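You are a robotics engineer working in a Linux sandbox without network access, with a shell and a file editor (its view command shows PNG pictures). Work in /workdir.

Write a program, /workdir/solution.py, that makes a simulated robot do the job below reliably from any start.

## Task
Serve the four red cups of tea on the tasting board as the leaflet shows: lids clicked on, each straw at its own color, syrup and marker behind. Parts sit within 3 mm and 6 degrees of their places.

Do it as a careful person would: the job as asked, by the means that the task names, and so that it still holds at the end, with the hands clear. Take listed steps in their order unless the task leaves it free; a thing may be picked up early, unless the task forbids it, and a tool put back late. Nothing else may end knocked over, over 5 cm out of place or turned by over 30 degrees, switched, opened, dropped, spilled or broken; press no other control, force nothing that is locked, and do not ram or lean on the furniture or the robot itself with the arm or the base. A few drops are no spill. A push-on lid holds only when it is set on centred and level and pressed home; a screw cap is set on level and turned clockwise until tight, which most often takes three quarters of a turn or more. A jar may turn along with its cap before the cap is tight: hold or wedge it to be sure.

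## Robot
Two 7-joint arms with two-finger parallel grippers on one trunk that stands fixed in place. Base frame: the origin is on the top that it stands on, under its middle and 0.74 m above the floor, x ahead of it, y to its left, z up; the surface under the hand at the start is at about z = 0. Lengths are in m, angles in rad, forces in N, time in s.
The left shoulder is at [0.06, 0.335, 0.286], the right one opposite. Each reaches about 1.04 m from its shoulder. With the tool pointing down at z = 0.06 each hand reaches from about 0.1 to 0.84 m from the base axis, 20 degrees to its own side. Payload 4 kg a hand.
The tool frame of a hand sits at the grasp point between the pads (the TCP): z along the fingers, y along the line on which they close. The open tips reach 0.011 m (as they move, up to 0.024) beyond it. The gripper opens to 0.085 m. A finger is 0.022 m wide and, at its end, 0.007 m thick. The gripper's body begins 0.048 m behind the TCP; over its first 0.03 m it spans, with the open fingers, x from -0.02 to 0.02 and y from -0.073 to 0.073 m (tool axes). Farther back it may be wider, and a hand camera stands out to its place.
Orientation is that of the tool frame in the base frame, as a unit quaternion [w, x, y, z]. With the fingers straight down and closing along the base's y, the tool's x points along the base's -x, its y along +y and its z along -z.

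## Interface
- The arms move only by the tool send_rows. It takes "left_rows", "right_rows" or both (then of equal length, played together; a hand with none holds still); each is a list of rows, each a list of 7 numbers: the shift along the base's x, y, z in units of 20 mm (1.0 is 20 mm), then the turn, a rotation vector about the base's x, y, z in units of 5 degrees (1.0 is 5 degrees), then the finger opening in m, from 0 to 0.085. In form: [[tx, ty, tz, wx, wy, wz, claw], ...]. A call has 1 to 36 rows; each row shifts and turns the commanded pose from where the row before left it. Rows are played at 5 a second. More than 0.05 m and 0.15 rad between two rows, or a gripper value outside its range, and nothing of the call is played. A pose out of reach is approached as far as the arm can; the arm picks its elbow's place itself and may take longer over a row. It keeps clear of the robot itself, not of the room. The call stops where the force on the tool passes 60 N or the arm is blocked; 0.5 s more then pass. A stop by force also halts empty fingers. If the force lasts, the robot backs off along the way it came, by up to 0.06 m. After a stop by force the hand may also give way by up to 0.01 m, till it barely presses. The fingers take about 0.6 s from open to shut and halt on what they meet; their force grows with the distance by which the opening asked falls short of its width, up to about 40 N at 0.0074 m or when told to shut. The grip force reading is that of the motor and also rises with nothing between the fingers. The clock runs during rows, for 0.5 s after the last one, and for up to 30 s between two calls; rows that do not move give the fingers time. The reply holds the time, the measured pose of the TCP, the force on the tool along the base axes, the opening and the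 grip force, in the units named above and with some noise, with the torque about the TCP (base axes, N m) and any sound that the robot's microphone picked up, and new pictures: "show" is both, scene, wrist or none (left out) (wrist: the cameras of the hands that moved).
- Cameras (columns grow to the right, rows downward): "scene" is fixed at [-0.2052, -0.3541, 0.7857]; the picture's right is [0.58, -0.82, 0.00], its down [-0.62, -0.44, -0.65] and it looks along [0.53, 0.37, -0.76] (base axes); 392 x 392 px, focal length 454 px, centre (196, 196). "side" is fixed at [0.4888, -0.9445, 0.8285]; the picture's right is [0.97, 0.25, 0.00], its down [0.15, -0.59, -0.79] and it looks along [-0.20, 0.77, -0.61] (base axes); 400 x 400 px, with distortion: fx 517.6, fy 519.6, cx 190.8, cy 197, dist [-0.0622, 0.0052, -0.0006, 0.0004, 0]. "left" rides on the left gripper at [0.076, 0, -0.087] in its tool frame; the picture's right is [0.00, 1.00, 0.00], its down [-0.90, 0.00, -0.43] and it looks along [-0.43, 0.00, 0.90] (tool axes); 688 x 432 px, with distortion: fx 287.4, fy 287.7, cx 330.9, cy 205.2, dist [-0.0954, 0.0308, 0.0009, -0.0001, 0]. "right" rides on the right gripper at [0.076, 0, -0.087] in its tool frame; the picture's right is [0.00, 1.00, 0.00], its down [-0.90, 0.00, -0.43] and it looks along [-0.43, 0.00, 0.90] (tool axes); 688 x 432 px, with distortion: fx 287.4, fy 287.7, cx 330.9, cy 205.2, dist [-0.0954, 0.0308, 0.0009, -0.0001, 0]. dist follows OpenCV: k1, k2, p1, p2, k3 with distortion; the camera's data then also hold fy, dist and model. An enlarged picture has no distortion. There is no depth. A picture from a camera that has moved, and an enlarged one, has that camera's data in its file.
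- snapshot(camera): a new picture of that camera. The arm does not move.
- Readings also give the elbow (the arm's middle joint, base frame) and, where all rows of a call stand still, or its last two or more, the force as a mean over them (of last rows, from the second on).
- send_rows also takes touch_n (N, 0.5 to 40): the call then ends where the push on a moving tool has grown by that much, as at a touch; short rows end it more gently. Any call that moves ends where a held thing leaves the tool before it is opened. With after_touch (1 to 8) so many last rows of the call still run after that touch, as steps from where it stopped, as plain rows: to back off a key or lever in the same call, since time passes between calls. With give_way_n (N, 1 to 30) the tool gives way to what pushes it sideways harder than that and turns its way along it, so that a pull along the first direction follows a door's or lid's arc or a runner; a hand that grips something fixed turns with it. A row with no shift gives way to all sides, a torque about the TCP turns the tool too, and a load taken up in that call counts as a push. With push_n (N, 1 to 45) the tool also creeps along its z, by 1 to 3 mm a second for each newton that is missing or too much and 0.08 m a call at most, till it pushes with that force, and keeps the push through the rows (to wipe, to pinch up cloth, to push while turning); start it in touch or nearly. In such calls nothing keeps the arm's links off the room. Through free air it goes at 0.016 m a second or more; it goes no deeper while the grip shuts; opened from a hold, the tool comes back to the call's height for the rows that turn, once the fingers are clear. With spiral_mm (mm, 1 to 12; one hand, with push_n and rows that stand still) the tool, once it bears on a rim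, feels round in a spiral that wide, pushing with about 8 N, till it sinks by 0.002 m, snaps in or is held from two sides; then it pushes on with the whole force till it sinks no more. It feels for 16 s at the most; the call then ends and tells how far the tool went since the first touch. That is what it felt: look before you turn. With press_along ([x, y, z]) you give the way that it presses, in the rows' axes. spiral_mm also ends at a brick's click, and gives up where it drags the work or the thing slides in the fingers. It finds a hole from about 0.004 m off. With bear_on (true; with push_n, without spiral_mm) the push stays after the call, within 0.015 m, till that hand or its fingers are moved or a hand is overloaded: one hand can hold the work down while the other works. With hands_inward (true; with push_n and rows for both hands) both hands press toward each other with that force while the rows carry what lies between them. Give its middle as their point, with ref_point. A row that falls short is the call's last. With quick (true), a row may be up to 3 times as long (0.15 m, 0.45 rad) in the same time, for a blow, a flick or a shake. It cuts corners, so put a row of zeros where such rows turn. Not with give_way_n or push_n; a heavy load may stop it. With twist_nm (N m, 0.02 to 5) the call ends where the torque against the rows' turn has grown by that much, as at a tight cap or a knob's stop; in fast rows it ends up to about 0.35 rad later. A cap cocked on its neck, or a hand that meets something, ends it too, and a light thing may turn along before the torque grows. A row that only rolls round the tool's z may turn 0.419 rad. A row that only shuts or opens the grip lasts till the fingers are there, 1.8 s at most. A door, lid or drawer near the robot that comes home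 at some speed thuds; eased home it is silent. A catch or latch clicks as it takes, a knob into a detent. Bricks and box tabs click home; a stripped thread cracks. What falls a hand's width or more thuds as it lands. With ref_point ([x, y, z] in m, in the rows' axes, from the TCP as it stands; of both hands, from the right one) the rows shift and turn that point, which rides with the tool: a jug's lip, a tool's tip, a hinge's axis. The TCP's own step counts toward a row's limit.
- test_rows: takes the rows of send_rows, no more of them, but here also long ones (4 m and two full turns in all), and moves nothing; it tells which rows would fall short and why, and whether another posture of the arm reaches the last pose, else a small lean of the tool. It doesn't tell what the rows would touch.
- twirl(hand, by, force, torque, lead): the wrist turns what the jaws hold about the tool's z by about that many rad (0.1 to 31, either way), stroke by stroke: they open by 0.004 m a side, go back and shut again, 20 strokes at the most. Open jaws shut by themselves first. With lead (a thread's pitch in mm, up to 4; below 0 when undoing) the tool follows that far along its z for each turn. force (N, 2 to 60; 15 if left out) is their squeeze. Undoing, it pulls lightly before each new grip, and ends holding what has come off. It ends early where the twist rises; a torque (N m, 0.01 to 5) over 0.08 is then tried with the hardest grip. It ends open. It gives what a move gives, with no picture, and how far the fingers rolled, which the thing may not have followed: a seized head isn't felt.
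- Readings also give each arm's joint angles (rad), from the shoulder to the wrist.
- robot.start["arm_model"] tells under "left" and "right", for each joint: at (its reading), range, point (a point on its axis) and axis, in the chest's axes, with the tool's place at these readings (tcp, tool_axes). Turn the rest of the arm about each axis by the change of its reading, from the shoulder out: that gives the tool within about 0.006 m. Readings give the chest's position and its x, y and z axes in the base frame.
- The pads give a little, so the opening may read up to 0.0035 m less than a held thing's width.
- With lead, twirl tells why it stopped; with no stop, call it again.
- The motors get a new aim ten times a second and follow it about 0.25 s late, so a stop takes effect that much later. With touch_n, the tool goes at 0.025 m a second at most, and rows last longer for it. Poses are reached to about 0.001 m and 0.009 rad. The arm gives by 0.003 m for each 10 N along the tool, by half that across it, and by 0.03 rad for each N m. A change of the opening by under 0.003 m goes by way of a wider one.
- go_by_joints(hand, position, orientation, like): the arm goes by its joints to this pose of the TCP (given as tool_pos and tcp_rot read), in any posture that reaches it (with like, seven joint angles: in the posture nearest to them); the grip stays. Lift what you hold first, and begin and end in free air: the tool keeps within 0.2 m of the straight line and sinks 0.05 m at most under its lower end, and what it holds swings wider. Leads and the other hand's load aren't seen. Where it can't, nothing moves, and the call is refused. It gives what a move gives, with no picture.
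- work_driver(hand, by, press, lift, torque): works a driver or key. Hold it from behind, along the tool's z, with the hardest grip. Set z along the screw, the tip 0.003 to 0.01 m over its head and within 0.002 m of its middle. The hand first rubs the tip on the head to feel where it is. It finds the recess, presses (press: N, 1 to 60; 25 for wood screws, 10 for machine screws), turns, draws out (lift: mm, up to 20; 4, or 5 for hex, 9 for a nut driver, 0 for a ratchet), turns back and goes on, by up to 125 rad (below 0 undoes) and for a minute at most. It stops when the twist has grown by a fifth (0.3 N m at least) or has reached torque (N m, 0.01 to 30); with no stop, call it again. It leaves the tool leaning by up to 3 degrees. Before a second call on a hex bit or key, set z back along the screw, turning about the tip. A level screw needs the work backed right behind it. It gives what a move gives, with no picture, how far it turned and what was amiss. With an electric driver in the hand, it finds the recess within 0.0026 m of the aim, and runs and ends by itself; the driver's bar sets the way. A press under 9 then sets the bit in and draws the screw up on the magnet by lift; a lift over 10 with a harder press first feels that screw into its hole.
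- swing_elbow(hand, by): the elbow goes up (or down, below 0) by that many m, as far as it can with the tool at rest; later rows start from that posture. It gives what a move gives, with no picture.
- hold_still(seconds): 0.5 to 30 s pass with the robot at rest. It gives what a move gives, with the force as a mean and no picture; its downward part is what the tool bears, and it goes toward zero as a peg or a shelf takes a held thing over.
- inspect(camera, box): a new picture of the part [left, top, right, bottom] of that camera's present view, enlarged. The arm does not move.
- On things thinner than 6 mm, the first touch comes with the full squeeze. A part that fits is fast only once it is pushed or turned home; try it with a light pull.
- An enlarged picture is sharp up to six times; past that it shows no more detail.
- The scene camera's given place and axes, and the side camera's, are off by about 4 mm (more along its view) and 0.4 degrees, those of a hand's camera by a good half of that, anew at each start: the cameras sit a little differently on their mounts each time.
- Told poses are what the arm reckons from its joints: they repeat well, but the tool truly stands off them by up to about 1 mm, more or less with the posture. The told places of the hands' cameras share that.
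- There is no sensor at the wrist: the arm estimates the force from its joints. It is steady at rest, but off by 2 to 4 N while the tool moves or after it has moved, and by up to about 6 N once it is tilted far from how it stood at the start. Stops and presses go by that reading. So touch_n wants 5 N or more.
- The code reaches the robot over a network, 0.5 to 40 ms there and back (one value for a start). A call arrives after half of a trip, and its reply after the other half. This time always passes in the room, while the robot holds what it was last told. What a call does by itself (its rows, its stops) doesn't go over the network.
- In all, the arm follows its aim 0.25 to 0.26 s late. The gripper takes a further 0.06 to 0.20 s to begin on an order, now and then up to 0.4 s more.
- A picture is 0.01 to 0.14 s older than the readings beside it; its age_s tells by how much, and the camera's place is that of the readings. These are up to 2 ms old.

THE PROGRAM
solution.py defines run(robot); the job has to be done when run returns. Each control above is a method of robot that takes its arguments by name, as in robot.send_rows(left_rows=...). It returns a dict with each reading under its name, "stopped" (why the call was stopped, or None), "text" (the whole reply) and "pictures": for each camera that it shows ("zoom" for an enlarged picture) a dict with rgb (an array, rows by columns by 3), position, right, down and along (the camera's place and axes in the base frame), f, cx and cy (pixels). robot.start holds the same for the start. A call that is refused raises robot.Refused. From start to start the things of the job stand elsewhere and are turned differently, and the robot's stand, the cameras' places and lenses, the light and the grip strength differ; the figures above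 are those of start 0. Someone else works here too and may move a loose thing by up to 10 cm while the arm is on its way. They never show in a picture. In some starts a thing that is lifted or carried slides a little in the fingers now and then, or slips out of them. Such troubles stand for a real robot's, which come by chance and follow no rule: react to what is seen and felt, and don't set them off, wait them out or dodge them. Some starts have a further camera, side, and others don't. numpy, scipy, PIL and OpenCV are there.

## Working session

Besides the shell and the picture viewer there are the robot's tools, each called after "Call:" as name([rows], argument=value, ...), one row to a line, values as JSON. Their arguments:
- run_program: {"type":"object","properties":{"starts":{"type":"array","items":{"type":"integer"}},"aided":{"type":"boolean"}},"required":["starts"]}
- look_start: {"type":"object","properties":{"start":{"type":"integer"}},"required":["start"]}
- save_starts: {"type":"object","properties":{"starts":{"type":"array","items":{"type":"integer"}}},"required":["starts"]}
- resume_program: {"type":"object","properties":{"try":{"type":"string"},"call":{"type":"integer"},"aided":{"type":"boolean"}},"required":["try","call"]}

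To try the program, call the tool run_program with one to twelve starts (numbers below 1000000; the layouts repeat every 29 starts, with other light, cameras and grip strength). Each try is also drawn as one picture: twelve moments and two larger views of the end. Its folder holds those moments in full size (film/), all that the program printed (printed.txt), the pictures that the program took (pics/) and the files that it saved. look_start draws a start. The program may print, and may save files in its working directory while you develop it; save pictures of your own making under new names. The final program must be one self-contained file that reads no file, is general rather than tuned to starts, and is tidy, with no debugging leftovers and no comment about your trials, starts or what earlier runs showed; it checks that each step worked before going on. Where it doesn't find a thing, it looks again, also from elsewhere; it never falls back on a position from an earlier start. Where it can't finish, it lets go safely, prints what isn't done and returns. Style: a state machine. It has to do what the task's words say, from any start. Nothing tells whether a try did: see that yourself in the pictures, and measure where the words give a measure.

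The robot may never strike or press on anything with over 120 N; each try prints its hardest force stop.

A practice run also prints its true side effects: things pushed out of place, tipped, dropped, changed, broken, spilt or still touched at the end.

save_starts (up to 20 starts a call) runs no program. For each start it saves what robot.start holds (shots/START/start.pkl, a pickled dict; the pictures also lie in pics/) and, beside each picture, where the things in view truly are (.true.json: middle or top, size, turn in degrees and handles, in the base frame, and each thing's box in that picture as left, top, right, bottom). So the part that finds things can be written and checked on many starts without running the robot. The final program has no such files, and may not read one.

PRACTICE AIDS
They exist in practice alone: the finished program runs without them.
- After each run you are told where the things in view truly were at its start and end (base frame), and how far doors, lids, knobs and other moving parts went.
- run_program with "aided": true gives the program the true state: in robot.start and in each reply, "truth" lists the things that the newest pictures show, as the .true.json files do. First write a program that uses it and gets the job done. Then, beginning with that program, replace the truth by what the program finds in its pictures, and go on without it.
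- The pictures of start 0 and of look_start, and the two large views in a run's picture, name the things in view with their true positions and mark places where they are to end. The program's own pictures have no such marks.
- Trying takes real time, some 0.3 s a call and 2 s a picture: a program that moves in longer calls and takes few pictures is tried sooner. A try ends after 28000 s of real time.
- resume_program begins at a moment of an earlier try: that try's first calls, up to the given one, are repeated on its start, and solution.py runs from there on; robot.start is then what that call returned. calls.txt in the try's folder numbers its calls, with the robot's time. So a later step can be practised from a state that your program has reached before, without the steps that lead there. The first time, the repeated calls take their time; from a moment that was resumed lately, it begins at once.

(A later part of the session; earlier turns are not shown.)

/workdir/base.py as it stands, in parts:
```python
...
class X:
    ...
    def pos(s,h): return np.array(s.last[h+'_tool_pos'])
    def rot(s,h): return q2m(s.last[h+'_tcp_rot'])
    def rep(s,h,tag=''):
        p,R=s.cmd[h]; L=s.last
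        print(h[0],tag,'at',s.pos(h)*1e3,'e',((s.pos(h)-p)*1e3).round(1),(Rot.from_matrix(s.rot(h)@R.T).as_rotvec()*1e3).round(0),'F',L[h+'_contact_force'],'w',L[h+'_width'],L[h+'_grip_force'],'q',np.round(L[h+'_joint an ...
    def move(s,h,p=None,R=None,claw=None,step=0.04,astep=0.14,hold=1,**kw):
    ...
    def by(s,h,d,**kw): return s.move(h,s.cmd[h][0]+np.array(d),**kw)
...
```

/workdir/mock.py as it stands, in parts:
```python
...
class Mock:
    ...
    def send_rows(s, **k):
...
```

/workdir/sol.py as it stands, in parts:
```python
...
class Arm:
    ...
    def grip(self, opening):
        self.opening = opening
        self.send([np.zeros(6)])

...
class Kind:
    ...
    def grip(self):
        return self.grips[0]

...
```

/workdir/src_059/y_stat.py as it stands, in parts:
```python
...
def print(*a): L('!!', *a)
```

```bash
cd /workdir && cat > exp9.py <<'EOF'
def run(robot):
    x = X(robot)
    h = min(('left', 'right'), key=lambda h: x.pos(h)[2])
    x.claw[h] = 0.038
    print(robot.start['text'], file=x.log)
    def lids():
        r = robot.snapshot(camera='scene')
        r2 = robot.snapshot(camera=h)
        for t in (r.get('truth') or []) + (r2.get('truth') or []):
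            if ('lid' in t['name'] or 'cup' in t['name']) and np.linalg.norm(np.array(t['centre'][:2]) - x.pos(h)[:2]) < 0.03:
                print('   ', {k: v for k, v in t.items() if k not in ('box', 'handles')}, file=x.log)
    lids()
    x.by(h, [0, 0, -0.011], step=0.003, touch_n=6)
    lids()
    for i in range(22):
        x.cmd[h] = (x.pos(h), x.rot(h))
        x.last = robot.send_rows(**{h + '_rows': [[0, 0, -0.05, 0, 0, 0, 0.038], [0, 0, 0, 0, 0, 0, 0.038]]})
        x.rep(h)
        if i % 3 == 0: lids()
        if x.last[h + '_contact_force'][2] > 42: break
    lids()
    x.cmd[h] = (x.pos(h), x.rot(h))
    x.by(h, [0, 0, 0.04])
    lids()
EOF
cat base.py exp9.py > solution.py
```

```text
(no output)
```

Call:
resume_program(try="060_start135", call=168, aided=true)

```text
start 135: the program ran to its end; ended at 241 s after 48 calls; force stops 0; side effects: none; picture: runs/062_start135/film.png
truly, at the start (base frame, m): tasting board middle [0.218, -0.001, 0.016], turned -105.0 degrees; sample cup middle [0.385, 0.218, 0.049], turned -90.0 degrees; reusable straw middle [0.395, -0.18, 0.055], turned -90.0 degrees; sample cup middle [0.385, 0.143, 0.049], turned -90.0 degrees; reusable straw middle [0.395, -0.108, 0.055], turned -90.0 degrees; sample cup middle [0.385, 0.068, 0.049], turned -90.0 degrees; reusable straw middle [0.395, -0.216, 0.055], turned -90.0 degrees; sample cup middle [0.385, -0.007, 0.049], turned -90.0 degrees; reusable straw middle [0.395, -0.144, 0.055], turned -90.0 degrees; syrup bottle middle [0.448, -0.235, 0.038], turned 177.0 degrees; order marker middle [0.395, -0.252, 0.057], turned -90.0 degrees; cup lid middle [0.159, -0.219, 0.007], turned -111.0 degrees; cup lid middle [0.183, 0.226, 0.007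], turned -75.0 degrees; cup lid middle [0.29, -0.235, 0.007], turned -102.0 degrees; cup lid middle [0.268, 0.21, 0.007], turned -91.0 degrees; leaflet middle [0.579, 0.005, 0.133], turned -90.0 degrees
truly, at the end (base frame, m): tasting board middle [0.218, -0.001, 0.016], turned -105.0 degrees; sample cup middle [0.223, 0.114, 0.043], turned 155.0 degrees; reusable straw middle [0.395, -0.18, 0.055], turned -90.0 degrees; sample cup middle [0.204, 0.043, 0.043], turned -109.0 degrees; reusable straw middle [0.395, -0.108, 0.055], turned -90.0 degrees; sample cup middle [0.185, -0.03, 0.043], turned -154.0 degrees; reusable straw middle [0.395, -0.216, 0.055], turned -90.0 degrees; sample cup middle [0.164, -0.103, 0.043], turned -45.0 degrees; reusable straw middle [0.395, -0.144, 0.055], turned -90.0 degrees; syrup bottle middle [0.448, -0.235, 0.038], turned 177.0 degrees; order marker middle [0.395, -0.252, 0.057], turned -90.0 degrees; cup lid middle [0.159, -0.219, 0.007], turned -111.0 degrees; cup lid middle [0.183, 0.226, 0.007], turned -75.0 degrees; cup lid middle [0.29, -0.235, 0.007], turned -102.0 degrees; cup lid middle [0.223, 0.114, 0.069], turned -66.0 degrees; thumb knob middle [0.235, 0.581, 0.123], turned -90.0 degrees
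```

```bash
cd /workdir && cut -c1-420 runs/062_start135/log.txt
```

```text
clock: 215.3
left_tool_pos: [0.3439, 0.6038, 0.3594]
left_tcp_rot: [-0.002, -0.701, 0.713, -0.001]
left_contact_force: [0.9, 1.4, 0.4]
left_moment: [-0.42, 0.0, -0.12]
left_width: 0.0625
left_grip_force: 0.1
left_joint angles: [-0.747, 0.197, 0.031, 1.468, -0.009, 1.482, 2.365]
left_elbow: [0.1169, 0.3901, 0.6982]
right_tool_pos: [0.2209, 0.1141, 0.0999]
right_tcp_rot: [-0.002, 0.867, 0.499, 0.003]
right_contact_force: [0.7, 1.3, -0.1]
right_moment: [-0.13, -0.12, -0.05]
right_width: 0.0385
right_grip_force: 0.0
right_joint angles: [1.239, 0.62, 0.03, 1.721, -0.023, 0.794, -0.155]
right_elbow: [0.1451, -0.1009, 0.628]
right joints allow a turn about the tool's z of: [3.491, -4.189]
chest position: [0.0, -0.0002, 0.2859]
chest axes: [[1.0, 0.0, 0.0], [0.0, 1.0, 0.0], [0.0, 0.0, 1.0]]
    {'name': 'sample cup', 'centre': [0.222, 0.114, 0.043], 'size': [0.049, 0.048, 0.047], 'yaw': 152.0, 'tilt': 0, 'foot_top_z': [0.019, 0.066]}
    {'name': 'cup lid', 'centre': [0.222, 0.114, 0.069], 'size': [0.054, 0.053, 0.013], 'yaw': -68.0, 'tilt': 0, 'foot_top_z': [0.063, 0.076]}
    {'name': 'sample cup', 'centre': [0.222, 0.114, 0.043], 'size': [0.049, 0.048, 0.047], 'yaw': 152.0, 'tilt': 0, 'foot_top_z': [0.019, 0.066]}
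    {'name': 'cup lid', 'centre': [0.222, 0.114, 0.069], 'size': [0.054, 0.053, 0.013], 'yaw': -68.0, 'tilt': 0, 'foot_top_z': [0.063, 0.076]}
r {'touch_n': 6} at [221.2 114.6  94. ] e [0.3 0.5 0. ] [0. 0. 0.] F [-1.1, 1.3, 1.7] w 0.0385 0.0 q [ 1.24  0.63  0.03  1.72 -0.02  0.78 -0.16] t 217.0 ["stopped in row 5 (right hand): the force on the tool changed by as much as was asked; the commanded pose now lies on the row's line, as far along as the tool got"]
    {'name': 'sample cup', 'centre': [0.222, 0.115, 0.043], 'size': [0.049, 0.048, 0.047], 'yaw': 152.0, 'tilt': 0, 'foot_top_z': [0.019, 0.066]}
    {'name': 'cup lid', 'centre': [0.222, 0.114, 0.069], 'size': [0.054, 0.053, 0.013], 'yaw': -68.0, 'tilt': 0, 'foot_top_z': [0.062, 0.076]}
    {'name': 'sample cup', 'centre': [0.222, 0.115, 0.043], 'size': [0.049, 0.048, 0.047], 'yaw': 152.0, 'tilt': 0, 'foot_top_z': [0.019, 0.066]}
    {'name': 'cup lid', 'centre': [0.222, 0.114, 0.069], 'size': [0.054, 0.053, 0.013], 'yaw': -68.0, 'tilt': 0, 'foot_top_z': [0.062, 0.076]}
r  at [221.2 114.7  93.9] e [ 0.   0.1 -0.1] [0. 0. 0.] F [-1.8, 2.1, 3.1] w 0.0385 0.1 q [ 1.24  0.63  0.03  1.72 -0.02  0.78 -0.16] t 218.0 []
    {'name': 'sample cup', 'centre': [0.222, 0.115, 0.043], 'size': [0.049, 0.048, 0.047], 'yaw': 152.0, 'tilt': 0, 'foot_top_z': [0.019, 0.066]}
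    {'name': 'cup lid', 'centre': [0.222, 0.114, 0.069], 'size': [0.054, 0.053, 0.013], 'yaw': -68.0, 'tilt': 0, 'foot_top_z': [0.062, 0.076]}
    {'name': 'sample cup', 'centre': [0.222, 0.115, 0.043], 'size': [0.049, 0.048, 0.047], 'yaw': 152.0, 'tilt': 0, 'foot_top_z': [0.019, 0.066]}
    {'name': 'cup lid', 'centre': [0.222, 0.114, 0.069], 'size': [0.054, 0.053, 0.013], 'yaw': -68.0, 'tilt': 0, 'foot_top_z': [0.062, 0.076]}
r  at [221.3 114.9  93.8] e [ 0.1  0.2 -0.1] [0. 0. 0.] F [-2.3, 1.6, 4.9] w 0.0385 0.4 q [ 1.24  0.63  0.03  1.72 -0.02  0.78 -0.16] t 219.1 []
r  at [221.3 115.1  93.7] e [ 0.   0.2 -0.1] [0. 0. 0.] F [-1.9, 0.1, 7.2] w 0.0385 0.0 q [ 1.24  0.63  0.03  1.72 -0.02  0.78 -0.16] t 220.0 []
r  at [221.4 115.5  94. ] e [0.1 0.4 0.3] [0. 0. 0.] F [-1.3, -0.9, 9.1] w 0.0387 0.3 q [ 1.24  0.63  0.03  1.72 -0.02  0.78 -0.16] t 220.9 []
    {'name': 'sample cup', 'centre': [0.223, 0.115, 0.043], 'size': [0.049, 0.048, 0.047], 'yaw': 152.0, 'tilt': 0, 'foot_top_z': [0.019, 0.066]}
    {'name': 'cup lid', 'centre': [0.223, 0.115, 0.069], 'size': [0.054, 0.053, 0.013], 'yaw': -68.0, 'tilt': 0, 'foot_top_z': [0.062, 0.075]}
    {'name': 'sample cup', 'centre': [0.223, 0.115, 0.043], 'size': [0.049, 0.048, 0.047], 'yaw': 152.0, 'tilt': 0, 'foot_top_z': [0.019, 0.066]}
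    {'name': 'cup lid', 'centre': [0.223, 0.115, 0.069], 'size': [0.054, 0.053, 0.013], 'yaw': -68.0, 'tilt': 0, 'foot_top_z': [0.062, 0.075]}
r  at [221.6 115.4  93.9] e [ 0.2 -0.1 -0.1] [2. 1. 0.] F [-1.3, -0.7, 10.0] w 0.0387 0.6 q [ 1.24  0.63  0.03  1.72 -0.02  0.78 -0.15] t 222.0 []
r  at [222.5 114.4  90.8] e [ 0.9 -1.  -3.1] [ 1. -6. -0.] F [0.2, 0.2, 8.3] w 0.0508 5.6 q [ 1.24  0.63  0.03  1.73 -0.02  0.76 -0.16] t 223.5 []
r  at [221.6 115.7  92.5] e [-0.9  1.3  1.7] [ 4.  0. -2.] F [-1.1, -1.1, 10.3] w 0.0405 6.3 q [ 1.24  0.63  0.03  1.73 -0.02  0.77 -0.16] t 224.4 []
    {'name': 'sample cup', 'centre': [0.225, 0.115, 0.044], 'size': [0.049, 0.048, 0.047], 'yaw': 152.0, 'tilt': 6, 'foot_top_z': [0.017, 0.07]}
    {'name': 'cup lid', 'centre': [0.227, 0.112, 0.07], 'size': [0.054, 0.053, 0.013], 'yaw': -69.0, 'tilt': 6, 'foot_top_z': [0.06, 0.08]}
    {'name': 'sample cup', 'centre': [0.225, 0.115, 0.044], 'size': [0.049, 0.048, 0.047], 'yaw': 152.0, 'tilt': 6, 'foot_top_z': [0.017, 0.07]}
    {'name': 'cup lid', 'centre': [0.227, 0.112, 0.07], 'size': [0.054, 0.053, 0.013], 'yaw': -69.0, 'tilt': 6, 'foot_top_z': [0.06, 0.08]}
r  at [221.7 116.   92.5] e [0.1 0.3 0. ] [-1.  2.  0.] F [-2.4, -1.2, 11.6] w 0.0405 6.1 q [ 1.24  0.63  0.03  1.73 -0.02  0.77 -0.16] t 225.5 []
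r  at [221.4 116.5  92.5] e [-0.3  0.5  0. ] [-1. -3. -0.] F [-0.9, -1.6, 12.9] w 0.0405 5.9 q [ 1.24  0.63  0.03  1.73 -0.02  0.77 -0.16] t 226.4 []
r  at [221.5 116.5  92.5] e [0.1 0.  0. ] [2. 1. 3.] F [-1.5, -0.9, 14.7] w 0.0405 5.8 q [ 1.24  0.63  0.03  1.73 -0.02  0.77 -0.16] t 227.3 []
    {'name': 'sample cup', 'centre': [0.225, 0.115, 0.044], 'size': [0.049, 0.048, 0.047], 'yaw': 152.0, 'tilt': 6, 'foot_top_z': [0.017, 0.07]}
    {'name': 'cup lid', 'centre': [0.227, 0.113, 0.07], 'size': [0.054, 0.053, 0.013], 'yaw': -69.0, 'tilt': 6, 'foot_top_z': [0.06, 0.08]}
    {'name': 'sample cup', 'centre': [0.225, 0.115, 0.044], 'size': [0.049, 0.048, 0.047], 'yaw': 152.0, 'tilt': 6, 'foot_top_z': [0.017, 0.07]}
    {'name': 'cup lid', 'centre': [0.227, 0.113, 0.07], 'size': [0.054, 0.053, 0.013], 'yaw': -69.0, 'tilt': 6, 'foot_top_z': [0.06, 0.08]}
r  at [221.3 116.6  92.4] e [-0.2  0.1 -0.1] [ 1. -2. -3.] F [-1.8, -0.5, 15.9] w 0.0405 5.9 q [ 1.24  0.63  0.03  1.73 -0.02  0.76 -0.16] t 228.4 []
r  at [221.4 116.7  92.4] e [0.1 0.1 0. ] [-3.  1.  2.] F [-2.7, -1.4, 18.1] w 0.0405 6.2 q [ 1.24  0.63  0.03  1.73 -0.02  0.77 -0.16] t 229.3 []
r  at [221.3 117.   92.3] e [-0.1  0.3 -0.1] [-1. -3. -0.] F [-3.2, -2.2, 19.9] w 0.0405 6.6 q [ 1.25  0.63  0.03  1.73 -0.02  0.77 -0.16] t 230.3 []
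    {'name': 'sample cup', 'centre': [0.225, 0.115, 0.044], 'size': [0.049, 0.048, 0.047], 'yaw': 152.0, 'tilt': 5, 'foot_top_z': [0.017, 0.07]}
    {'name': 'cup lid', 'centre': [0.227, 0.114, 0.07], 'size': [0.054, 0.053, 0.013], 'yaw': -69.0, 'tilt': 6, 'foot_top_z': [0.06, 0.08]}
    {'name': 'sample cup', 'centre': [0.225, 0.115, 0.044], 'size': [0.049, 0.048, 0.047], 'yaw': 152.0, 'tilt': 6, 'foot_top_z': [0.017, 0.07]}
    {'name': 'cup lid', 'centre': [0.227, 0.114, 0.07], 'size': [0.054, 0.053, 0.013], 'yaw': -69.0, 'tilt': 6, 'foot_top_z': [0.06, 0.08]}
r  at [221.4 117.   92. ] e [ 0.1  0.  -0.3] [0. 0. 0.] F [-4.0, -3.2, 21.9] w 0.0407 6.6 q [ 1.25  0.63  0.03  1.73 -0.02  0.77 -0.16] t 231.3 []
r  at [221.1 117.2  91.8] e [-0.3  0.2 -0.2] [-1. -3. -2.] F [-2.6, -3.2, 23.4] w 0.0411 7.3 q [ 1.25  0.63  0.03  1.73 -0.02  0.77 -0.17] t 232.2 []
r  at [221.5 117.2  91.6] e [ 0.4  0.  -0.2] [2. 4. 3.] F [-3.4, -2.4, 25.4] w 0.042 8.9 q [ 1.25  0.63  0.03  1.73 -0.02  0.76 -0.17] t 233.2 []
    {'name': 'sample cup', 'centre': [0.225, 0.116, 0.044], 'size': [0.049, 0.048, 0.047], 'yaw': 152.0, 'tilt': 5, 'foot_top_z': [0.018, 0.069]}
    {'name': 'cup lid', 'centre': [0.226, 0.114, 0.07], 'size': [0.054, 0.053, 0.013], 'yaw': -69.0, 'tilt': 5, 'foot_top_z': [0.06, 0.08]}
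    {'name': 'sample cup', 'centre': [0.225, 0.116, 0.044], 'size': [0.049, 0.048, 0.047], 'yaw': 152.0, 'tilt': 5, 'foot_top_z': [0.018, 0.069]}
    {'name': 'cup lid', 'centre': [0.226, 0.114, 0.07], 'size': [0.054, 0.053, 0.013], 'yaw': -69.0, 'tilt': 5, 'foot_top_z': [0.06, 0.08]}
r  at [221.4 117.9  91.5] e [-0.1  0.7 -0.1] [-2. -4. -3.] F [-2.8, -3.2, 27.5] w 0.0425 9.5 q [ 1.25  0.64  0.03  1.73 -0.01  0.77 -0.17] t 234.2 []
r  at [221.5 117.8  91.4] e [ 0.1 -0.1 -0.1] [0. 0. 0.] F [-2.9, -2.5, 28.0] w 0.0429 10.2 q [ 1.25  0.64  0.03  1.73 -0.01  0.76 -0.17] t 235.2 []
r  at [221.6 117.8  91.1] e [ 0.1  0.  -0.3] [0. 0. 0.] F [-3.3, -3.1, 29.5] w 0.0436 11.9 q [ 1.25  0.64  0.03  1.73 -0.01  0.76 -0.17] t 236.1 []
    {'name': 'sample cup', 'centre': [0.224, 0.116, 0.043], 'size': [0.049, 0.048, 0.047], 'yaw': 152.0, 'tilt': 4, 'foot_top_z': [0.018, 0.069]}
    {'name': 'cup lid', 'centre': [0.226, 0.115, 0.07], 'size': [0.054, 0.053, 0.013], 'yaw': -69.0, 'tilt': 5, 'foot_top_z': [0.06, 0.079]}
    {'name': 'sample cup', 'centre': [0.224, 0.116, 0.043], 'size': [0.049, 0.048, 0.047], 'yaw': 152.0, 'tilt': 4, 'foot_top_z': [0.018, 0.069]}
    {'name': 'cup lid', 'centre': [0.226, 0.115, 0.07], 'size': [0.054, 0.053, 0.013], 'yaw': -69.0, 'tilt': 5, 'foot_top_z': [0.06, 0.079]}
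r  at [221.7 117.8  90.8] e [ 0.1  0.  -0.3] [0. 0. 0.] F [-3.6, -3.9, 30.8] w 0.0449 12.9 q [ 1.25  0.64  0.03  1.73 -0.01  0.76 -0.17] t 237.1 []
r  at [221.7 118.   91.2] e [0.  0.2 0.4] [-3.  1. -0.] F [-3.0, -3.5, 34.0] w 0.0436 11.7 q [ 1.25  0.64  0.04  1.72 -0.01  0.77 -0.17] t 238.6 []
r  at [221.8 117.9  90.3] e [ 0.1 -0.1 -0.9] [ 1. -2. -0.] F [-3.3, -3.5, 36.1] w 0.046 15.8 q [ 1.25  0.64  0.04  1.72 -0.01  0.77 -0.17] t 239.5 []
    {'name': 'sample cup', 'centre': [0.224, 0.116, 0.043], 'size': [0.049, 0.048, 0.047], 'yaw': 152.0, 'tilt': 3, 'foot_top_z': [0.018, 0.068]}
    {'name': 'cup lid', 'centre': [0.226, 0.115, 0.069], 'size': [0.054, 0.053, 0.013], 'yaw': -69.0, 'tilt': 4, 'foot_top_z': [0.06, 0.078]}
    {'name': 'sample cup', 'centre': [0.224, 0.116, 0.043], 'size': [0.049, 0.048, 0.047], 'yaw': 152.0, 'tilt': 3, 'foot_top_z': [0.018, 0.068]}
    {'name': 'cup lid', 'centre': [0.226, 0.115, 0.069], 'size': [0.054, 0.053, 0.013], 'yaw': -69.0, 'tilt': 4, 'foot_top_z': [0.06, 0.078]}
    {'name': 'sample cup', 'centre': [0.224, 0.116, 0.043], 'size': [0.049, 0.048, 0.047], 'yaw': 152.0, 'tilt': 3, 'foot_top_z': [0.018, 0.068]}
    {'name': 'cup lid', 'centre': [0.226, 0.115, 0.069], 'size': [0.054, 0.053, 0.013], 'yaw': -69.0, 'tilt': 4, 'foot_top_z': [0.06, 0.078]}
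    {'name': 'sample cup', 'centre': [0.224, 0.116, 0.043], 'size': [0.049, 0.048, 0.047], 'yaw': 152.0, 'tilt': 3, 'foot_top_z': [0.018, 0.068]}
    {'name': 'cup lid', 'centre': [0.226, 0.115, 0.069], 'size': [0.054, 0.053, 0.013], 'yaw': -69.0, 'tilt': 4, 'foot_top_z': [0.06, 0.078]}
r  at [221.7 114.3 111.4] e [0. 0. 0.] [0. 0. 0.] F [-0.5, 0.0, -1.1] w 0.0367 0.1 q [ 1.23  0.6   0.02  1.71 -0.02  0.82 -0.16] t 240.8 ['stopped in row 2 (right hand): the held thing left the tool; the commanded pose is now the measured one']
    {'name': 'sample cup', 'centre': [0.223, 0.114, 0.043], 'size': [0.049, 0.048, 0.047], 'yaw': 155.0, 'tilt': 0, 'foot_top_z': [0.019, 0.066]}
    {'name': 'cup lid', 'centre': [0.223, 0.114, 0.069], 'size': [0.054, 0.053, 0.013], 'yaw': -66.0, 'tilt': 0, 'foot_top_z': [0.063, 0.076]}
    {'name': 'sample cup', 'centre': [0.223, 0.114, 0.043], 'size': [0.049, 0.048, 0.047], 'yaw': 155.0, 'tilt': 0, 'foot_top_z': [0.019, 0.066]}
    {'name': 'cup lid', 'centre': [0.223, 0.114, 0.069], 'size': [0.054, 0.053, 0.013], 'yaw': -66.0, 'tilt': 0, 'foot_top_z': [0.063, 0.076]}
```

```bash
cd /workdir && cat src/d_kinds.py | head -150; sed -n 130,150p runs/060_start135/calls.txt
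```

```text
# ---------------------------------------------------------------------------------------------
# The things of the job
# ---------------------------------------------------------------------------------------------

BOARD_TOP = 0.032
RING_SPOTS = [(0.0, 0.075 * (1.5 - index)) for index in range(4)]
BIG_HOLE_SPOT, SMALL_HOLE_SPOT = (0.068, 0.075), (0.068, -0.075)

RING = Shape((Circle(0.027, 0.0, inside=BLUER), Circle(0.0212, 0.0, inside=(1, -1, -1))))
BIG_HOLE = Shape((Circle(0.015, 0.0, inside=DARKER),))
SMALL_HOLE = Shape((Circle(0.0045, 0.0, inside=DARKER),))
BOARD = Shape((*(RING.circles[0]._replace(centre=spot) for spot in RING_SPOTS),
               BIG_HOLE.circles[0]._replace(centre=BIG_HOLE_SPOT),
               SMALL_HOLE.circles[0]._replace(centre=SMALL_HOLE_SPOT)))

CUP = Shape((Circle(0.0245, 0.0455, ON_TOP, BRIGHTER), Circle(0.0215, 0.0462, ON_TOP, DARKER)),
            solid=((0.0, 0.015), (0.043, 0.0222), (0.044, 0.0245), (0.047, 0.0245)))
PINCHED_CUP = Shape((*(rim._replace(oval=0.02) for rim in CUP.circles),
                     Circle(0.0155, 0.0005, BOTTOM_END)),
                    (Wall(0.0155, 0.001, 0.025, flare=0.15),), CUP.solid)
LID = Shape((Circle(0.0266, 0.0, BOTTOM_RIM), Circle(0.0266, 0.009, TOP_RIM), Circle(0.023, 0.009),
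             Circle(0.0053, 0.013, ON_TOP, DARKER), Circle(0.0255, 0.0075, ("none", "far")),
             Circle(0.0033, 0.0075, UNDERNEATH, DARKER)),
            solid=((0.0, 0.0266), (0.008, 0.0266), (0.0085, 0.0067), (0.013, 0.0067)),
            hollow_up_to=0.006)
STRAW = Shape((Circle(0.00295, 0.0005, BOTTOM_END), Circle(0.003, 0.0948, TOP_END)),
              (Wall(0.00295, 0.001, 0.095),), ((0.0, 0.003), (0.095, 0.003)))
BOTTLE = Shape((Circle(0.014, 0.002, BOTTOM_END), Circle(0.014, 0.0224, BAND),
                Circle(0.014, 0.0463, BAND), Circle(0.009, 0.0611, BAND),
                Circle(0.0089, 0.0753, TOP_END, DARKER)),
               (Wall(0.014, 0.002, 0.053), Wall(0.0089, 0.063, 0.075)),
               ((0.0, 0.014), (0.053, 0.014), (0.0615, 0.009), (0.076, 0.009)))
MARKER = Shape((Circle(0.004, 0.002, BOTTOM_END), Circle(0.0109, 0.079, BOTTOM_END),
                Circle(0.0107, 0.0981, TOP_END)),
               (Wall(0.004, 0.003, 0.075), Wall(0.0109, 0.079, 0.098)),
               ((0.0, 0.004), (0.075, 0.004), (0.079, 0.011), (0.1, 0.011)))

130 175.2 s test_rows
131 177.2 s send_rows
132 177.2 s inspect
133 178.2 s send_rows
134 179.2 s send_rows
135 181.5 s send_rows
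136 181.6 s inspect
137 182.7 s send_rows
138 183.6 s send_rows
139 184.5 s send_rows
140 185.7 s send_rows
141 187.4 s send_rows
142 187.5 s test_rows
143 190.7 s send_rows
144 190.7 s inspect
145 190.9 s inspect
146 192.6 s send_rows
147 192.6 s inspect
148 194.3 s send_rows
149 195.3 s send_rows
150 197.3 s send_rows
```

```bash
cd /workdir && sed -n 150,260p src/d_kinds.py >/dev/null; grep -n "LIDS = \|LID_GRIP\|Grip(" -A2 src/*.py | head -50; cat > exp9.py <<'EOF'
def run(robot):
    x = X(robot)
    h = min(('left', 'right'), key=lambda h: x.pos(h)[2])
    print(robot.start['text'], file=x.log)
    def lids():
        r2 = robot.snapshot(camera='scene')
        for t in (r2.get('truth') or []):
            if ('lid' in t['name'] or 'cup' in t['name']) and np.linalg.norm(np.array(t['centre'][:2]) - x.pos(h)[:2]) < 0.03:
                print('   ', t['name'], t['centre'], t['tilt'], t['foot_top_z'], file=x.log)
    x.claw[h] = SQUEEZE
    lids()
    p0 = x.pos(h)
    for i in range(13):
        x.cmd[h] = (x.pos(h), x.rot(h))
        x.last = robot.send_rows(**{h + '_rows': [[0, 0, -0.05, 0, 0, 0, x.claw[h]], [0, 0, 0, 0, 0, 0, x.claw[h]]]})
        x.rep(h)
        lids()
    x.cmd[h] = (x.pos(h), x.rot(h))
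    x.by(h, [0, 0, 0.003])
    x.grip(h, 0.07)
    lids()
    x.move(h, p0)
    x.grip(h, SQUEEZE)
    lids()
    x.by(h, [0, 0, 0.015], step=0.005)
    lids()
EOF

```

```text
src/g_scene.py:42:    grips=(Grip(0.062, 0.047, 0.044, ALL_PITCHES, (0.032,)),))
src/g_scene.py:43:LIDS = Kind(
src/g_scene.py-44-    "lid", LID, lid_likeness, rest=0.0, entry=0.047, home=0.042, marks=lid_marks,
src/g_scene.py:45:    grips=(Grip(0.066, 0.054, 0.047, ALL_PITCHES, (0.002,)),
src/g_scene.py:46:           Grip(0.024, 0.0134, 0.007, (0.0,), (0.0085,))),
src/g_scene.py:47:    lying_grip=Grip(0.063, 0.054, 0.047, LYING_PITCHES, (0.0045,), (0.006, 0.003)))
src/g_scene.py-48-STRAWS = Kind(
src/g_scene.py-49-    "straw", STRAW, straw_likeness, rest=STICK_IN_HOLDER, entry=0.013, home=-0.038,
src/g_scene.py:50:    marks=straw_marks, grips=(Grip(0.018, 0.006, 0.001, SEATING_PITCHES, (0.0705,)),),
src/g_scene.py:51:    lying_grip=Grip(0.012, 0.006, 0.001, LYING_PITCHES, tuple(np.linspace(0.009, 0.086, 12)),
src/g_scene.py-52-                    (0.007, 0.003)))
src/g_scene.py-53-SYRUP = Kind(
--
src/g_scene.py:55:    grips=(Grip(0.042, 0.028, 0.021, ALL_PITCHES, (0.04,)),),
src/g_scene.py:56:    lying_grip=Grip(0.037, 0.028, 0.021, LYING_PITCHES, (0.01, 0.02), (0.009, 0.005)))
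src/g_scene.py-57-MARKERS = Kind(
src/g_scene.py-58-    "marker", MARKER, marker_likeness, rest=STICK_IN_HOLDER, entry=0.0, home=-0.022,
src/g_scene.py:59:    marks=marker_marks, grips=(Grip(0.035, 0.0216, 0.015, SEATING_PITCHES, (0.08,)),),
src/g_scene.py:60:    lying_grip=Grip(0.014, 0.008, 0.002, LYING_PITCHES, tuple(np.linspace(0.008, 0.062, 7)),
src/g_scene.py-61-                    (0.006, 0.003)))
src/g_scene.py-62-LEAFLET_ORDER = (CUPS, LIDS, STRAWS, SYRUP, MARKERS)
--
src/h_planner.py:9:SHUT = Grip(0.0, 0.0, 0.0, (0.0,), ())
src/h_planner.py-10-
src/h_planner.py-11-
```

```bash
cd /workdir && sed -i 's/^    x.claw\[h\] = SQUEEZE/    SQUEEZE = 0.047 if x.last[h + "_width"] > 0.03 else 0.007\n    x.claw[h] = SQUEEZE/; s/x.grip(h, 0.07)/x.grip(h, SQUEEZE + 0.019)/' exp9.py && cat base.py exp9.py > solution.py
```

```text
(no output)
```

Call:
resume_program(try="060_start135", call=150, aided=true)

```text
start 135: the program ran to its end; ended at 216 s after 35 calls; force stops 0; side effects: tea lid is still touched; picture: runs/063_start135/film.png
truly, at the start (base frame, m): tasting board middle [0.218, -0.001, 0.016], turned -105.0 degrees; sample cup middle [0.385, 0.218, 0.049], turned -90.0 degrees; reusable straw middle [0.395, -0.18, 0.055], turned -90.0 degrees; sample cup middle [0.385, 0.143, 0.049], turned -90.0 degrees; reusable straw middle [0.395, -0.108, 0.055], turned -90.0 degrees; sample cup middle [0.385, 0.068, 0.049], turned -90.0 degrees; reusable straw middle [0.395, -0.216, 0.055], turned -90.0 degrees; sample cup middle [0.385, -0.007, 0.049], turned -90.0 degrees; reusable straw middle [0.395, -0.144, 0.055], turned -90.0 degrees; syrup bottle middle [0.448, -0.235, 0.038], turned 177.0 degrees; order marker middle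 [0.395, -0.252, 0.057], turned -90.0 degrees; cup lid middle [0.159, -0.219, 0.007], turned -111.0 degrees; cup lid middle [0.183, 0.226, 0.007], turned -75.0 degrees; cup lid middle [0.29, -0.235, 0.007], turned -102.0 degrees; cup lid middle [0.268, 0.21, 0.007], turned -91.0 degrees; leaflet middle [0.579, 0.005, 0.133], turned -90.0 degrees
truly, at the end (base frame, m): tasting board middle [0.218, -0.001, 0.016], turned -105.0 degrees; sample cup middle [0.221, 0.115, 0.043], turned 153.0 degrees; reusable straw middle [0.395, -0.18, 0.055], turned -90.0 degrees; sample cup middle [0.204, 0.043, 0.043], turned -109.0 degrees; reusable straw middle [0.395, -0.108, 0.055], turned -90.0 degrees; sample cup middle [0.185, -0.03, 0.043], turned -154.0 degrees; reusable straw middle [0.395, -0.216, 0.055], turned -90.0 degrees; sample cup middle [0.164, -0.103, 0.043], turned -45.0 degrees; reusable straw middle [0.395, -0.144, 0.055], turned -90.0 degrees; syrup bottle middle [0.448, -0.235, 0.038], turned 177.0 degrees; order marker middle [0.395, -0.252, 0.057], turned -90.0 degrees; cup lid middle [0.159, -0.219, 0.007], turned -111.0 degrees; cup lid middle [0.183, 0.226, 0.007], turned -75.0 degrees; cup lid middle [0.29, -0.235, 0.007], turned -102.0 degrees; cup lid middle [0.222, 0.115, 0.085], turned -69.0 degrees; thumb knob middle [0.235, 0.581, 0.123], turned -90.0 degrees
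```

```bash
cd /workdir && cut -c1-300 runs/063_start135/log.txt | sed 's/ q \[.*\] t / t /'
```

```text
clock: 197.3
left_tool_pos: [0.3439, 0.6038, 0.3594]
left_tcp_rot: [-0.002, -0.701, 0.713, -0.001]
left_contact_force: [0.5, 1.9, 0.1]
left_moment: [-0.43, -0.04, -0.14]
left_width: 0.0625
left_grip_force: 0.1
left_joint angles: [-0.747, 0.197, 0.031, 1.468, -0.009, 1.482, 2.365]
left_elbow: [0.1169, 0.3901, 0.6982]
right_tool_pos: [0.2219, 0.1146, 0.0834]
right_tcp_rot: [0.0, 0.866, 0.5, 0.001]
right_contact_force: [0.3, 0.6, 1.9]
right_moment: [-0.03, -0.05, 0.03]
right_width: 0.0539
right_grip_force: 15.6
right_joint angles: [1.241, 0.651, 0.033, 1.728, -0.03, 0.761, -0.147]
right_elbow: [0.1481, -0.0899, 0.62]
right joints allow a turn about the tool's z of: [3.491, -4.189]
chest position: [0.0, -0.0002, 0.2859]
chest axes: [[1.0, 0.0, 0.0], [0.0, 1.0, 0.0], [0.0, 0.0, 1.0]]
stopped in row 7 (right hand): the force on the tool changed by as much as was asked; the commanded pose now lies on the row's line, as far along as the tool got
    sample cup [0.222, 0.114, 0.043] 0 [0.019, 0.067]
    cup lid [0.222, 0.114, 0.069] 0 [0.062, 0.076]
r  at [222.  114.8  83.3] e [ 0.1  0.2 -0.1] [ 3. -1.  0.] F [-0.2, 1.2, 3.6] w 0.0539 15.5 t 198.2 []
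    sample cup [0.222, 0.114, 0.043] 0 [0.019, 0.066]
    cup lid [0.222, 0.114, 0.069] 0 [0.062, 0.076]
r  at [222.  115.   83.2] e [ 0.   0.2 -0.1] [0. 0. 0.] F [-0.7, 1.1, 5.8] w 0.0539 15.3 t 199.2 []
    sample cup [0.222, 0.114, 0.043] 0 [0.019, 0.066]
    cup lid [0.222, 0.114, 0.069] 0 [0.062, 0.075]
r  at [222.3 114.9  83.1] e [ 0.3 -0.1 -0.1] [0. 0. 0.] F [-0.7, 0.8, 7.5] w 0.0539 15.8 t 200.2 []
    sample cup [0.222, 0.114, 0.043] 0 [0.019, 0.066]
    cup lid [0.222, 0.115, 0.069] 0 [0.062, 0.075]
r  at [222.5 114.9  82.9] e [ 0.2  0.  -0.2] [2. 1. 0.] F [-1.3, 1.0, 8.9] w 0.0539 16.0 t 201.2 []
    sample cup [0.222, 0.114, 0.043] 0 [0.019, 0.066]
    cup lid [0.223, 0.115, 0.069] 0 [0.062, 0.075]
r  at [222.4 114.9  82.8] e [-0.1  0.  -0.1] [-2. -1. -2.] F [-0.3, 0.8, 9.3] w 0.0539 15.6 t 202.2 []
    sample cup [0.222, 0.114, 0.043] 0 [0.019, 0.066]
    cup lid [0.222, 0.115, 0.069] 0 [0.062, 0.075]
r  at [222.8 115.2  81.9] e [ 0.4  0.3 -0.9] [2. 1. 2.] F [-1.3, 0.6, 10.1] w 0.0539 15.3 t 203.2 []
    sample cup [0.222, 0.114, 0.043] 0 [0.019, 0.066]
    cup lid [0.223, 0.115, 0.069] 0 [0.062, 0.075]
r  at [222.1 115.3  80.6] e [-0.7  0.1 -1.3] [ 1. -2. -2.] F [-1.1, 1.2, 8.9] w 0.0539 15.3 t 204.2 []
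    sample cup [0.222, 0.114, 0.043] 0 [0.019, 0.066]
    cup lid [0.222, 0.115, 0.069] 0 [0.062, 0.075]
r  at [222.1 115.3  79.3] e [ 0.   0.  -1.3] [0. 0. 0.] F [-1.8, 1.1, 8.0] w 0.0539 15.0 t 205.1 []
    sample cup [0.222, 0.114, 0.043] 0 [0.019, 0.066]
    cup lid [0.222, 0.115, 0.069] 0 [0.062, 0.075]
r  at [222.2 115.1  77.2] e [ 0.1 -0.2 -2.1] [0. 0. 0.] F [-1.8, 1.3, 4.1] w 0.0537 11.3 t 206.6 []
    sample cup [0.222, 0.114, 0.043] 0 [0.019, 0.067]
    cup lid [0.222, 0.115, 0.069] 0 [0.062, 0.075]
r  at [222.3 114.8  75.9] e [ 0.1 -0.3 -1.3] [0. 0. 0.] F [-1.2, 2.1, 5.2] w 0.0532 11.5 t 207.6 []
    sample cup [0.222, 0.114, 0.043] 0 [0.019, 0.066]
    cup lid [0.222, 0.114, 0.069] 0 [0.062, 0.075]
r  at [222.3 115.   75.7] e [ 0.   0.2 -0.2] [0. 0. 0.] F [-1.3, -1.0, 6.5] w 0.0532 10.1 t 208.6 []
    sample cup [0.222, 0.114, 0.043] 0 [0.019, 0.066]
    cup lid [0.222, 0.115, 0.069] 0 [0.062, 0.075]
r  at [222.4 115.   74.9] e [ 0.1  0.  -0.8] [ 3. -1.  0.] F [-0.4, -0.4, 6.5] w 0.0528 10.2 t 209.6 []
    sample cup [0.222, 0.114, 0.043] 0 [0.019, 0.066]
    cup lid [0.222, 0.115, 0.069] 0 [0.062, 0.075]
r  at [222.5 115.   74.8] e [ 0.1  0.  -0.1] [0. 0. 0.] F [-0.7, -0.5, 7.4] w 0.0528 10.7 t 210.5 []
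    sample cup [0.222, 0.114, 0.043] 0 [0.019, 0.066]
    cup lid [0.222, 0.115, 0.069] 0 [0.062, 0.075]
r  at [222.3 114.8  74.9] e [-0.2 -0.2 -2.9] [-3.  1. -0.] F [-0.6, -0.8, 4.2] w 0.0528 11.0 t 211.5 []
r grip 0.066 at [222.2 114.6  74.9] e [-0.3 -0.4 -2.9] [-4.  2.  0.] F [-1.8, 0.3, -0.5] w 0.0664 0.0 t 212.9 []
    sample cup [0.222, 0.114, 0.043] 0 [0.019, 0.066]
    cup lid [0.222, 0.114, 0.069] 0 [0.063, 0.076]
r  at [220.9 114.   78.9] e [-1.  -0.6 -4.5] [-4.  2.  0.] F [-0.4, 0.5, -0.2] w 0.0664 0.0 t 213.9 []
r grip 0.047 at [221.  114.   78.8] e [-0.9 -0.6 -4.6] [-4.  2.  0.] F [-1.1, 0.8, -0.4] w 0.0532 12.1 t 214.8 []
    sample cup [0.221, 0.115, 0.043] 0 [0.019, 0.066]
    cup lid [0.222, 0.115, 0.07] 1 [0.063, 0.077]
r  at [221.2 114.   94.5] e [-0.7 -0.6 -3.9] [-4.  2.  0.] F [0.5, 2.2, -1.0] w 0.0532 11.8 t 216.2 []
    sample cup [0.221, 0.115, 0.043] 0 [0.019, 0.066]
    cup lid [0.222, 0.115, 0.085] 1 [0.078, 0.092]
```

```bash
cd /workdir && grep -rh "snap" runs/054_start120/log.txt | head -5 | cut -c1-400; grep -rh "so far" runs/0[0-2]*/printed.txt | head -3 | cut -c1-300; cat > exp9.py <<'EOF'
def run(robot):
    x = X(robot)
    h = min(('left', 'right'), key=lambda h: x.pos(h)[2])
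    def show(r):
        x.last = r
        print(r['clock'], np.round(x.pos(h) * 1e3, 1), r[h + '_contact_force'], r[h + '_width'], [l for l in r['text'].split('\n') if not l.startswith(('left_', 'right_', 'clock', 'chest')) and 'joints allow' not in l], file=x.log, flush=True)
    def lids():
        r2 = robot.snapshot(camera='scene')
        for t in (r2.get('truth') or []):
            if ('lid' in t['name'] or 'cup' in t['name']) and np.linalg.norm(np.array(t['centre'][:2]) - x.pos(h)[:2]) < 0.03:
                print('   ', t['name'], t['centre'], t['tilt'], t['foot_top_z'], file=x.log)
    Z = [0, 0, 0, 0, 0, 0, 0.038]
    show(robot.send_rows(**{h + '_rows': [[0, 0, -0.011 / 4 / 0.02, 0, 0, 0, 0.038]] * 4 + [Z]}, touch_n=6))
    for i in range(10):
        show(robot.send_rows(**{h + '_rows': [[0, 0, -0.05, 0, 0, 0, 0.038], Z]}))
    lids()
    x.cmd[h] = (x.pos(h), x.rot(h))
    x.grip(h, 0.066)
    lids()
    p = x.pos(h); p[2] = 0.0834
    x.move(h, p)
    x.grip(h, 0.047)
    lids()
    x.by(h, [0, 0, 0.015], step=0.005)
    lids()
EOF
cat base.py exp9.py > solution.py
```

```text
 217.6    #159 r 2r [215.3, 118.8, 85.0] F [-0.5, -2.5, 9.7] w 0.0531 31.3 el 0.6   heard: snap
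 253.0    #191 r 2r [214.1, 41.9, 85.6] F [-0.5, -2.0, 11.4] w 0.0531 28.3 el 0.65   heard: snap
 301.7    #223 l 2r [210.1, -35.3, 83.5] F [-0.4, 0.5, 11.0] w 0.0531 28.0 el 0.64   heard: snap
 333.4    #251 l 2r [208.5, -104.3, 86.4] F [0.5, 0.4, 10.6] w 0.0536 34.8 el 0.62   heard: snap
left -> [0.33 0.06 0.22] at [0.331, 0.0585, 0.2233] F [-0.9, -0.9, 0.6] w 0.0853 g 0.0 stop stopped in row 11 (left hand): the arm was blocked (upper arm on something outside); the commanded pose is now the measured one t 29.4 ["left joints allow a turn about the tool's z of: [0.0, -6.283]", 'the le
right -> [ 0.336 -0.244  0.2  ] at [0.3356, -0.2444, 0.2] F [-0.6, -0.8, -1.8] w 0.066 g 0.1 stop None t 31.2 ["right joints allow a turn about the tool's z of: [5.76, -1.745]", 'the left upper arm leant on something, up to 16 N', 'hardest press of base, trunk or arm so far: 68 N', 'stops so far: 1'
right -> [ 0.336 -0.244  0.06 ] at [0.3363, -0.2436, 0.0601] F [-0.8, -1.0, -1.7] w 0.066 g 0.1 stop None t 32.7 ["right joints allow a turn about the tool's z of: [6.283, -1.571]", 'the left upper arm leant on something, up to 15 N', 'hardest press of base, trunk or arm so far: 68 N', 'stops so far
```

Call:
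resume_program(try="060_start135", call=168, aided=true)

```text
start 135: the program ran to its end; ended at 233 s after 19 calls; force stops 0; side effects: tea lid is still touched; picture: runs/064_start135/film.png
truly, at the start (base frame, m): tasting board middle [0.218, -0.001, 0.016], turned -105.0 degrees; sample cup middle [0.385, 0.218, 0.049], turned -90.0 degrees; reusable straw middle [0.395, -0.18, 0.055], turned -90.0 degrees; sample cup middle [0.385, 0.143, 0.049], turned -90.0 degrees; reusable straw middle [0.395, -0.108, 0.055], turned -90.0 degrees; sample cup middle [0.385, 0.068, 0.049], turned -90.0 degrees; reusable straw middle [0.395, -0.216, 0.055], turned -90.0 degrees; sample cup middle [0.385, -0.007, 0.049], turned -90.0 degrees; reusable straw middle [0.395, -0.144, 0.055], turned -90.0 degrees; syrup bottle middle [0.448, -0.235, 0.038], turned 177.0 degrees; order marker middle [0.395, -0.252, 0.057], turned -90.0 degrees; cup lid middle [0.159, -0.219, 0.007], turned -111.0 degrees; cup lid middle [0.183, 0.226, 0.007], turned -75.0 degrees; cup lid middle [0.29, -0.235, 0.007], turned -102.0 degrees; cup lid middle [0.268, 0.21, 0.007], turned -91.0 degrees; leaflet middle [0.579, 0.005, 0.133], turned -90.0 degrees
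truly, at the end (base frame, m): tasting board middle [0.218, -0.001, 0.016], turned -105.0 degrees; sample cup middle [0.223, 0.117, 0.057], turned 152.0 degrees; reusable straw middle [0.395, -0.18, 0.055], turned -90.0 degrees; sample cup middle [0.204, 0.043, 0.043], turned -109.0 degrees; reusable straw middle [0.395, -0.108, 0.055], turned -90.0 degrees; sample cup middle [0.185, -0.03, 0.043], turned -154.0 degrees; reusable straw middle [0.395, -0.216, 0.055], turned -90.0 degrees; sample cup middle [0.164, -0.103, 0.043], turned -45.0 degrees; reusable straw middle [0.395, -0.144, 0.055], turned -90.0 degrees; syrup bottle middle [0.448, -0.235, 0.038], turned 177.0 degrees; order marker middle [0.395, -0.252, 0.057], turned -90.0 degrees; cup lid middle [0.159, -0.219, 0.007], turned -111.0 degrees; cup lid middle [0.183, 0.226, 0.007], turned -75.0 degrees; cup lid middle [0.222, 0.117, 0.084], turned -69.0 degrees; thumb knob middle [0.235, 0.581, 0.123], turned -90.0 degrees; scrap tray middle [0.245, 0.365, 0.013], turned -90.0 degrees
```

```bash
cd /workdir && cut -c1-300 runs/064_start135/log.txt | sed 's/ q \[.*\] t / t /'
```

```text
216.9 [221.3 114.5  93.9] [-0.8, 1.0, 2.1] 0.0385 ["stopped in row 5 (right hand): the force on the tool changed by as much as was asked; the commanded pose now lies on the row's line, as far along as the tool got"]
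217.8 [221.3 114.5  93.8] [-1.4, 1.2, 3.7] 0.0385 []
218.8 [221.4 114.7  93.7] [-1.8, 0.5, 5.7] 0.0385 []
219.7 [221.4 114.9  93.6] [-1.7, -0.1, 7.9] 0.0385 []
220.6 [221.5 115.3  93.7] [-1.3, -1.5, 9.9] 0.0387 []
221.6 [221.7 115.3  93.6] [-0.8, -1.3, 10.6] 0.0387 []
223.3 [222.1 115.4  92.4] [-0.2, -0.4, 7.1] 0.0411 []
224.2 [221.8 115.7  92.5] [-0.3, -0.6, 8.8] 0.0405 []
225.2 [221.6 115.9  92.6] [-0.7, -1.4, 10.4] 0.0405 []
226.1 [221.6 116.3  92.5] [-1.3, -2.1, 11.7] 0.0405 []
227.1 [221.6 116.3  92.5] [-0.9, -1.0, 13.1] 0.0405 []
    sample cup [0.225, 0.115, 0.044] 6 [0.017, 0.07]
    cup lid [0.227, 0.113, 0.07] 6 [0.059, 0.081]
r grip 0.066 at [221.1 116.2  93.5] e [-0.5 -0.1  1. ] [-1.  2.  0.] F [-0.9, 0.1, -1.2] w 0.0664 0.0 t 229.2 []
    sample cup [0.223, 0.116, 0.043] 0 [0.019, 0.066]
    cup lid [0.223, 0.116, 0.069] 0 [0.063, 0.076]
r  at [220.3 113.9  74.8] e [-0.8 -2.3 -8.6] [-9.  8.  0.] F [-0.8, 0.0, -0.2] w 0.0664 0.1 t 230.1 []
r grip 0.047 at [220.4 113.8  74.9] e [-0.7 -2.4 -8.5] [-9.  8.  0.] F [-1.0, -0.5, -0.2] w 0.0528 11.9 t 231.1 []
    sample cup [0.222, 0.116, 0.043] 0 [0.019, 0.066]
    cup lid [0.222, 0.116, 0.069] 0 [0.062, 0.076]
r  at [220.8 114.3  89.5] e [-0.3 -1.9 -8.9] [-9.  8.  0.] F [0.5, 0.8, -0.4] w 0.0528 11.8 t 232.5 []
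    sample cup [0.223, 0.117, 0.057] 0 [0.034, 0.081]
    cup lid [0.222, 0.117, 0.084] 0 [0.077, 0.09]
```

```bash
cd /workdir && cat > exp9.py <<'EOF'
def run(robot):
    x = X(robot)
    h = min(('left', 'right'), key=lambda h: x.pos(h)[2])
    def show(r):
        x.last = r
        print(r['clock'], np.round(x.pos(h) * 1e3, 1), r[h + '_contact_force'], r[h + '_width'], [l for l in r['text'].split('\n') if not l.startswith(('left_', 'right_', 'clock', 'chest')) and 'joints allow' not in l], file=x.log, flush=True)
    def lids():
        r2 = robot.snapshot(camera='scene')
        for t in (r2.get('truth') or []):
            if ('lid' in t['name'] or 'cup' in t['name']) and np.linalg.norm(np.array(t['centre'][:2]) - x.pos(h)[:2]) < 0.03:
                print('   ', t['name'], t['centre'], t['tilt'], t['foot_top_z'], file=x.log)
    x.grip(h, 0.066)
    lids()
    p = x.pos(h); p[2] = 0.0834
    x.move(h, p)
    x.grip(h, 0.047)
    lids()
    x.by(h, [0, 0, 0.012], step=0.005)
    lids()
    x.by(h, [0, 0, -0.012], step=0.005)
    x.grip(h, 0.066)
    p[2] = 0.075
    x.move(h, p)
    x.grip(h, 0.047)
    lids()
    x.by(h, [0, 0, 0.012], step=0.005)
    lids()
EOF
cat base.py exp9.py > solution.py
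```

```text
(no output)
```

Call:
resume_program(try="060_start135", call=168, aided=true)

```text
start 135: the program ran to its end; ended at 226 s after 14 calls; force stops 0; side effects: tea lid is still touched; picture: runs/065_start135/film.png
truly, at the start (base frame, m): tasting board middle [0.218, -0.001, 0.016], turned -105.0 degrees; sample cup middle [0.385, 0.218, 0.049], turned -90.0 degrees; reusable straw middle [0.395, -0.18, 0.055], turned -90.0 degrees; sample cup middle [0.385, 0.143, 0.049], turned -90.0 degrees; reusable straw middle [0.395, -0.108, 0.055], turned -90.0 degrees; sample cup middle [0.385, 0.068, 0.049], turned -90.0 degrees; reusable straw middle [0.395, -0.216, 0.055], turned -90.0 degrees; sample cup middle [0.385, -0.007, 0.049], turned -90.0 degrees; reusable straw middle [0.395, -0.144, 0.055], turned -90.0 degrees; syrup bottle middle [0.448, -0.235, 0.038], turned 177.0 degrees; order marker middle [0.395, -0.252, 0.057], turned -90.0 degrees; cup lid middle [0.159, -0.219, 0.007], turned -111.0 degrees; cup lid middle [0.183, 0.226, 0.007], turned -75.0 degrees; cup lid middle [0.29, -0.235, 0.007], turned -102.0 degrees; cup lid middle [0.268, 0.21, 0.007], turned -91.0 degrees; leaflet middle [0.579, 0.005, 0.133], turned -90.0 degrees
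truly, at the end (base frame, m): tasting board middle [0.218, -0.001, 0.016], turned -105.0 degrees; sample cup middle [0.222, 0.115, 0.054], turned 152.0 degrees; reusable straw middle [0.395, -0.18, 0.055], turned -90.0 degrees; sample cup middle [0.204, 0.043, 0.043], turned -109.0 degrees; reusable straw middle [0.395, -0.108, 0.055], turned -90.0 degrees; sample cup middle [0.185, -0.03, 0.043], turned -154.0 degrees; reusable straw middle [0.395, -0.216, 0.055], turned -90.0 degrees; sample cup middle [0.164, -0.103, 0.043], turned -45.0 degrees; reusable straw middle [0.395, -0.144, 0.055], turned -90.0 degrees; syrup bottle middle [0.448, -0.235, 0.038], turned 177.0 degrees; order marker middle [0.395, -0.252, 0.057], turned -90.0 degrees; cup lid middle [0.159, -0.219, 0.007], turned -111.0 degrees; cup lid middle [0.183, 0.226, 0.007], turned -75.0 degrees; cup lid middle [0.29, -0.235, 0.007], turned -102.0 degrees; cup lid middle [0.222, 0.114, 0.081], turned -68.0 degrees; thumb knob middle [0.235, 0.581, 0.123], turned -90.0 degrees
```

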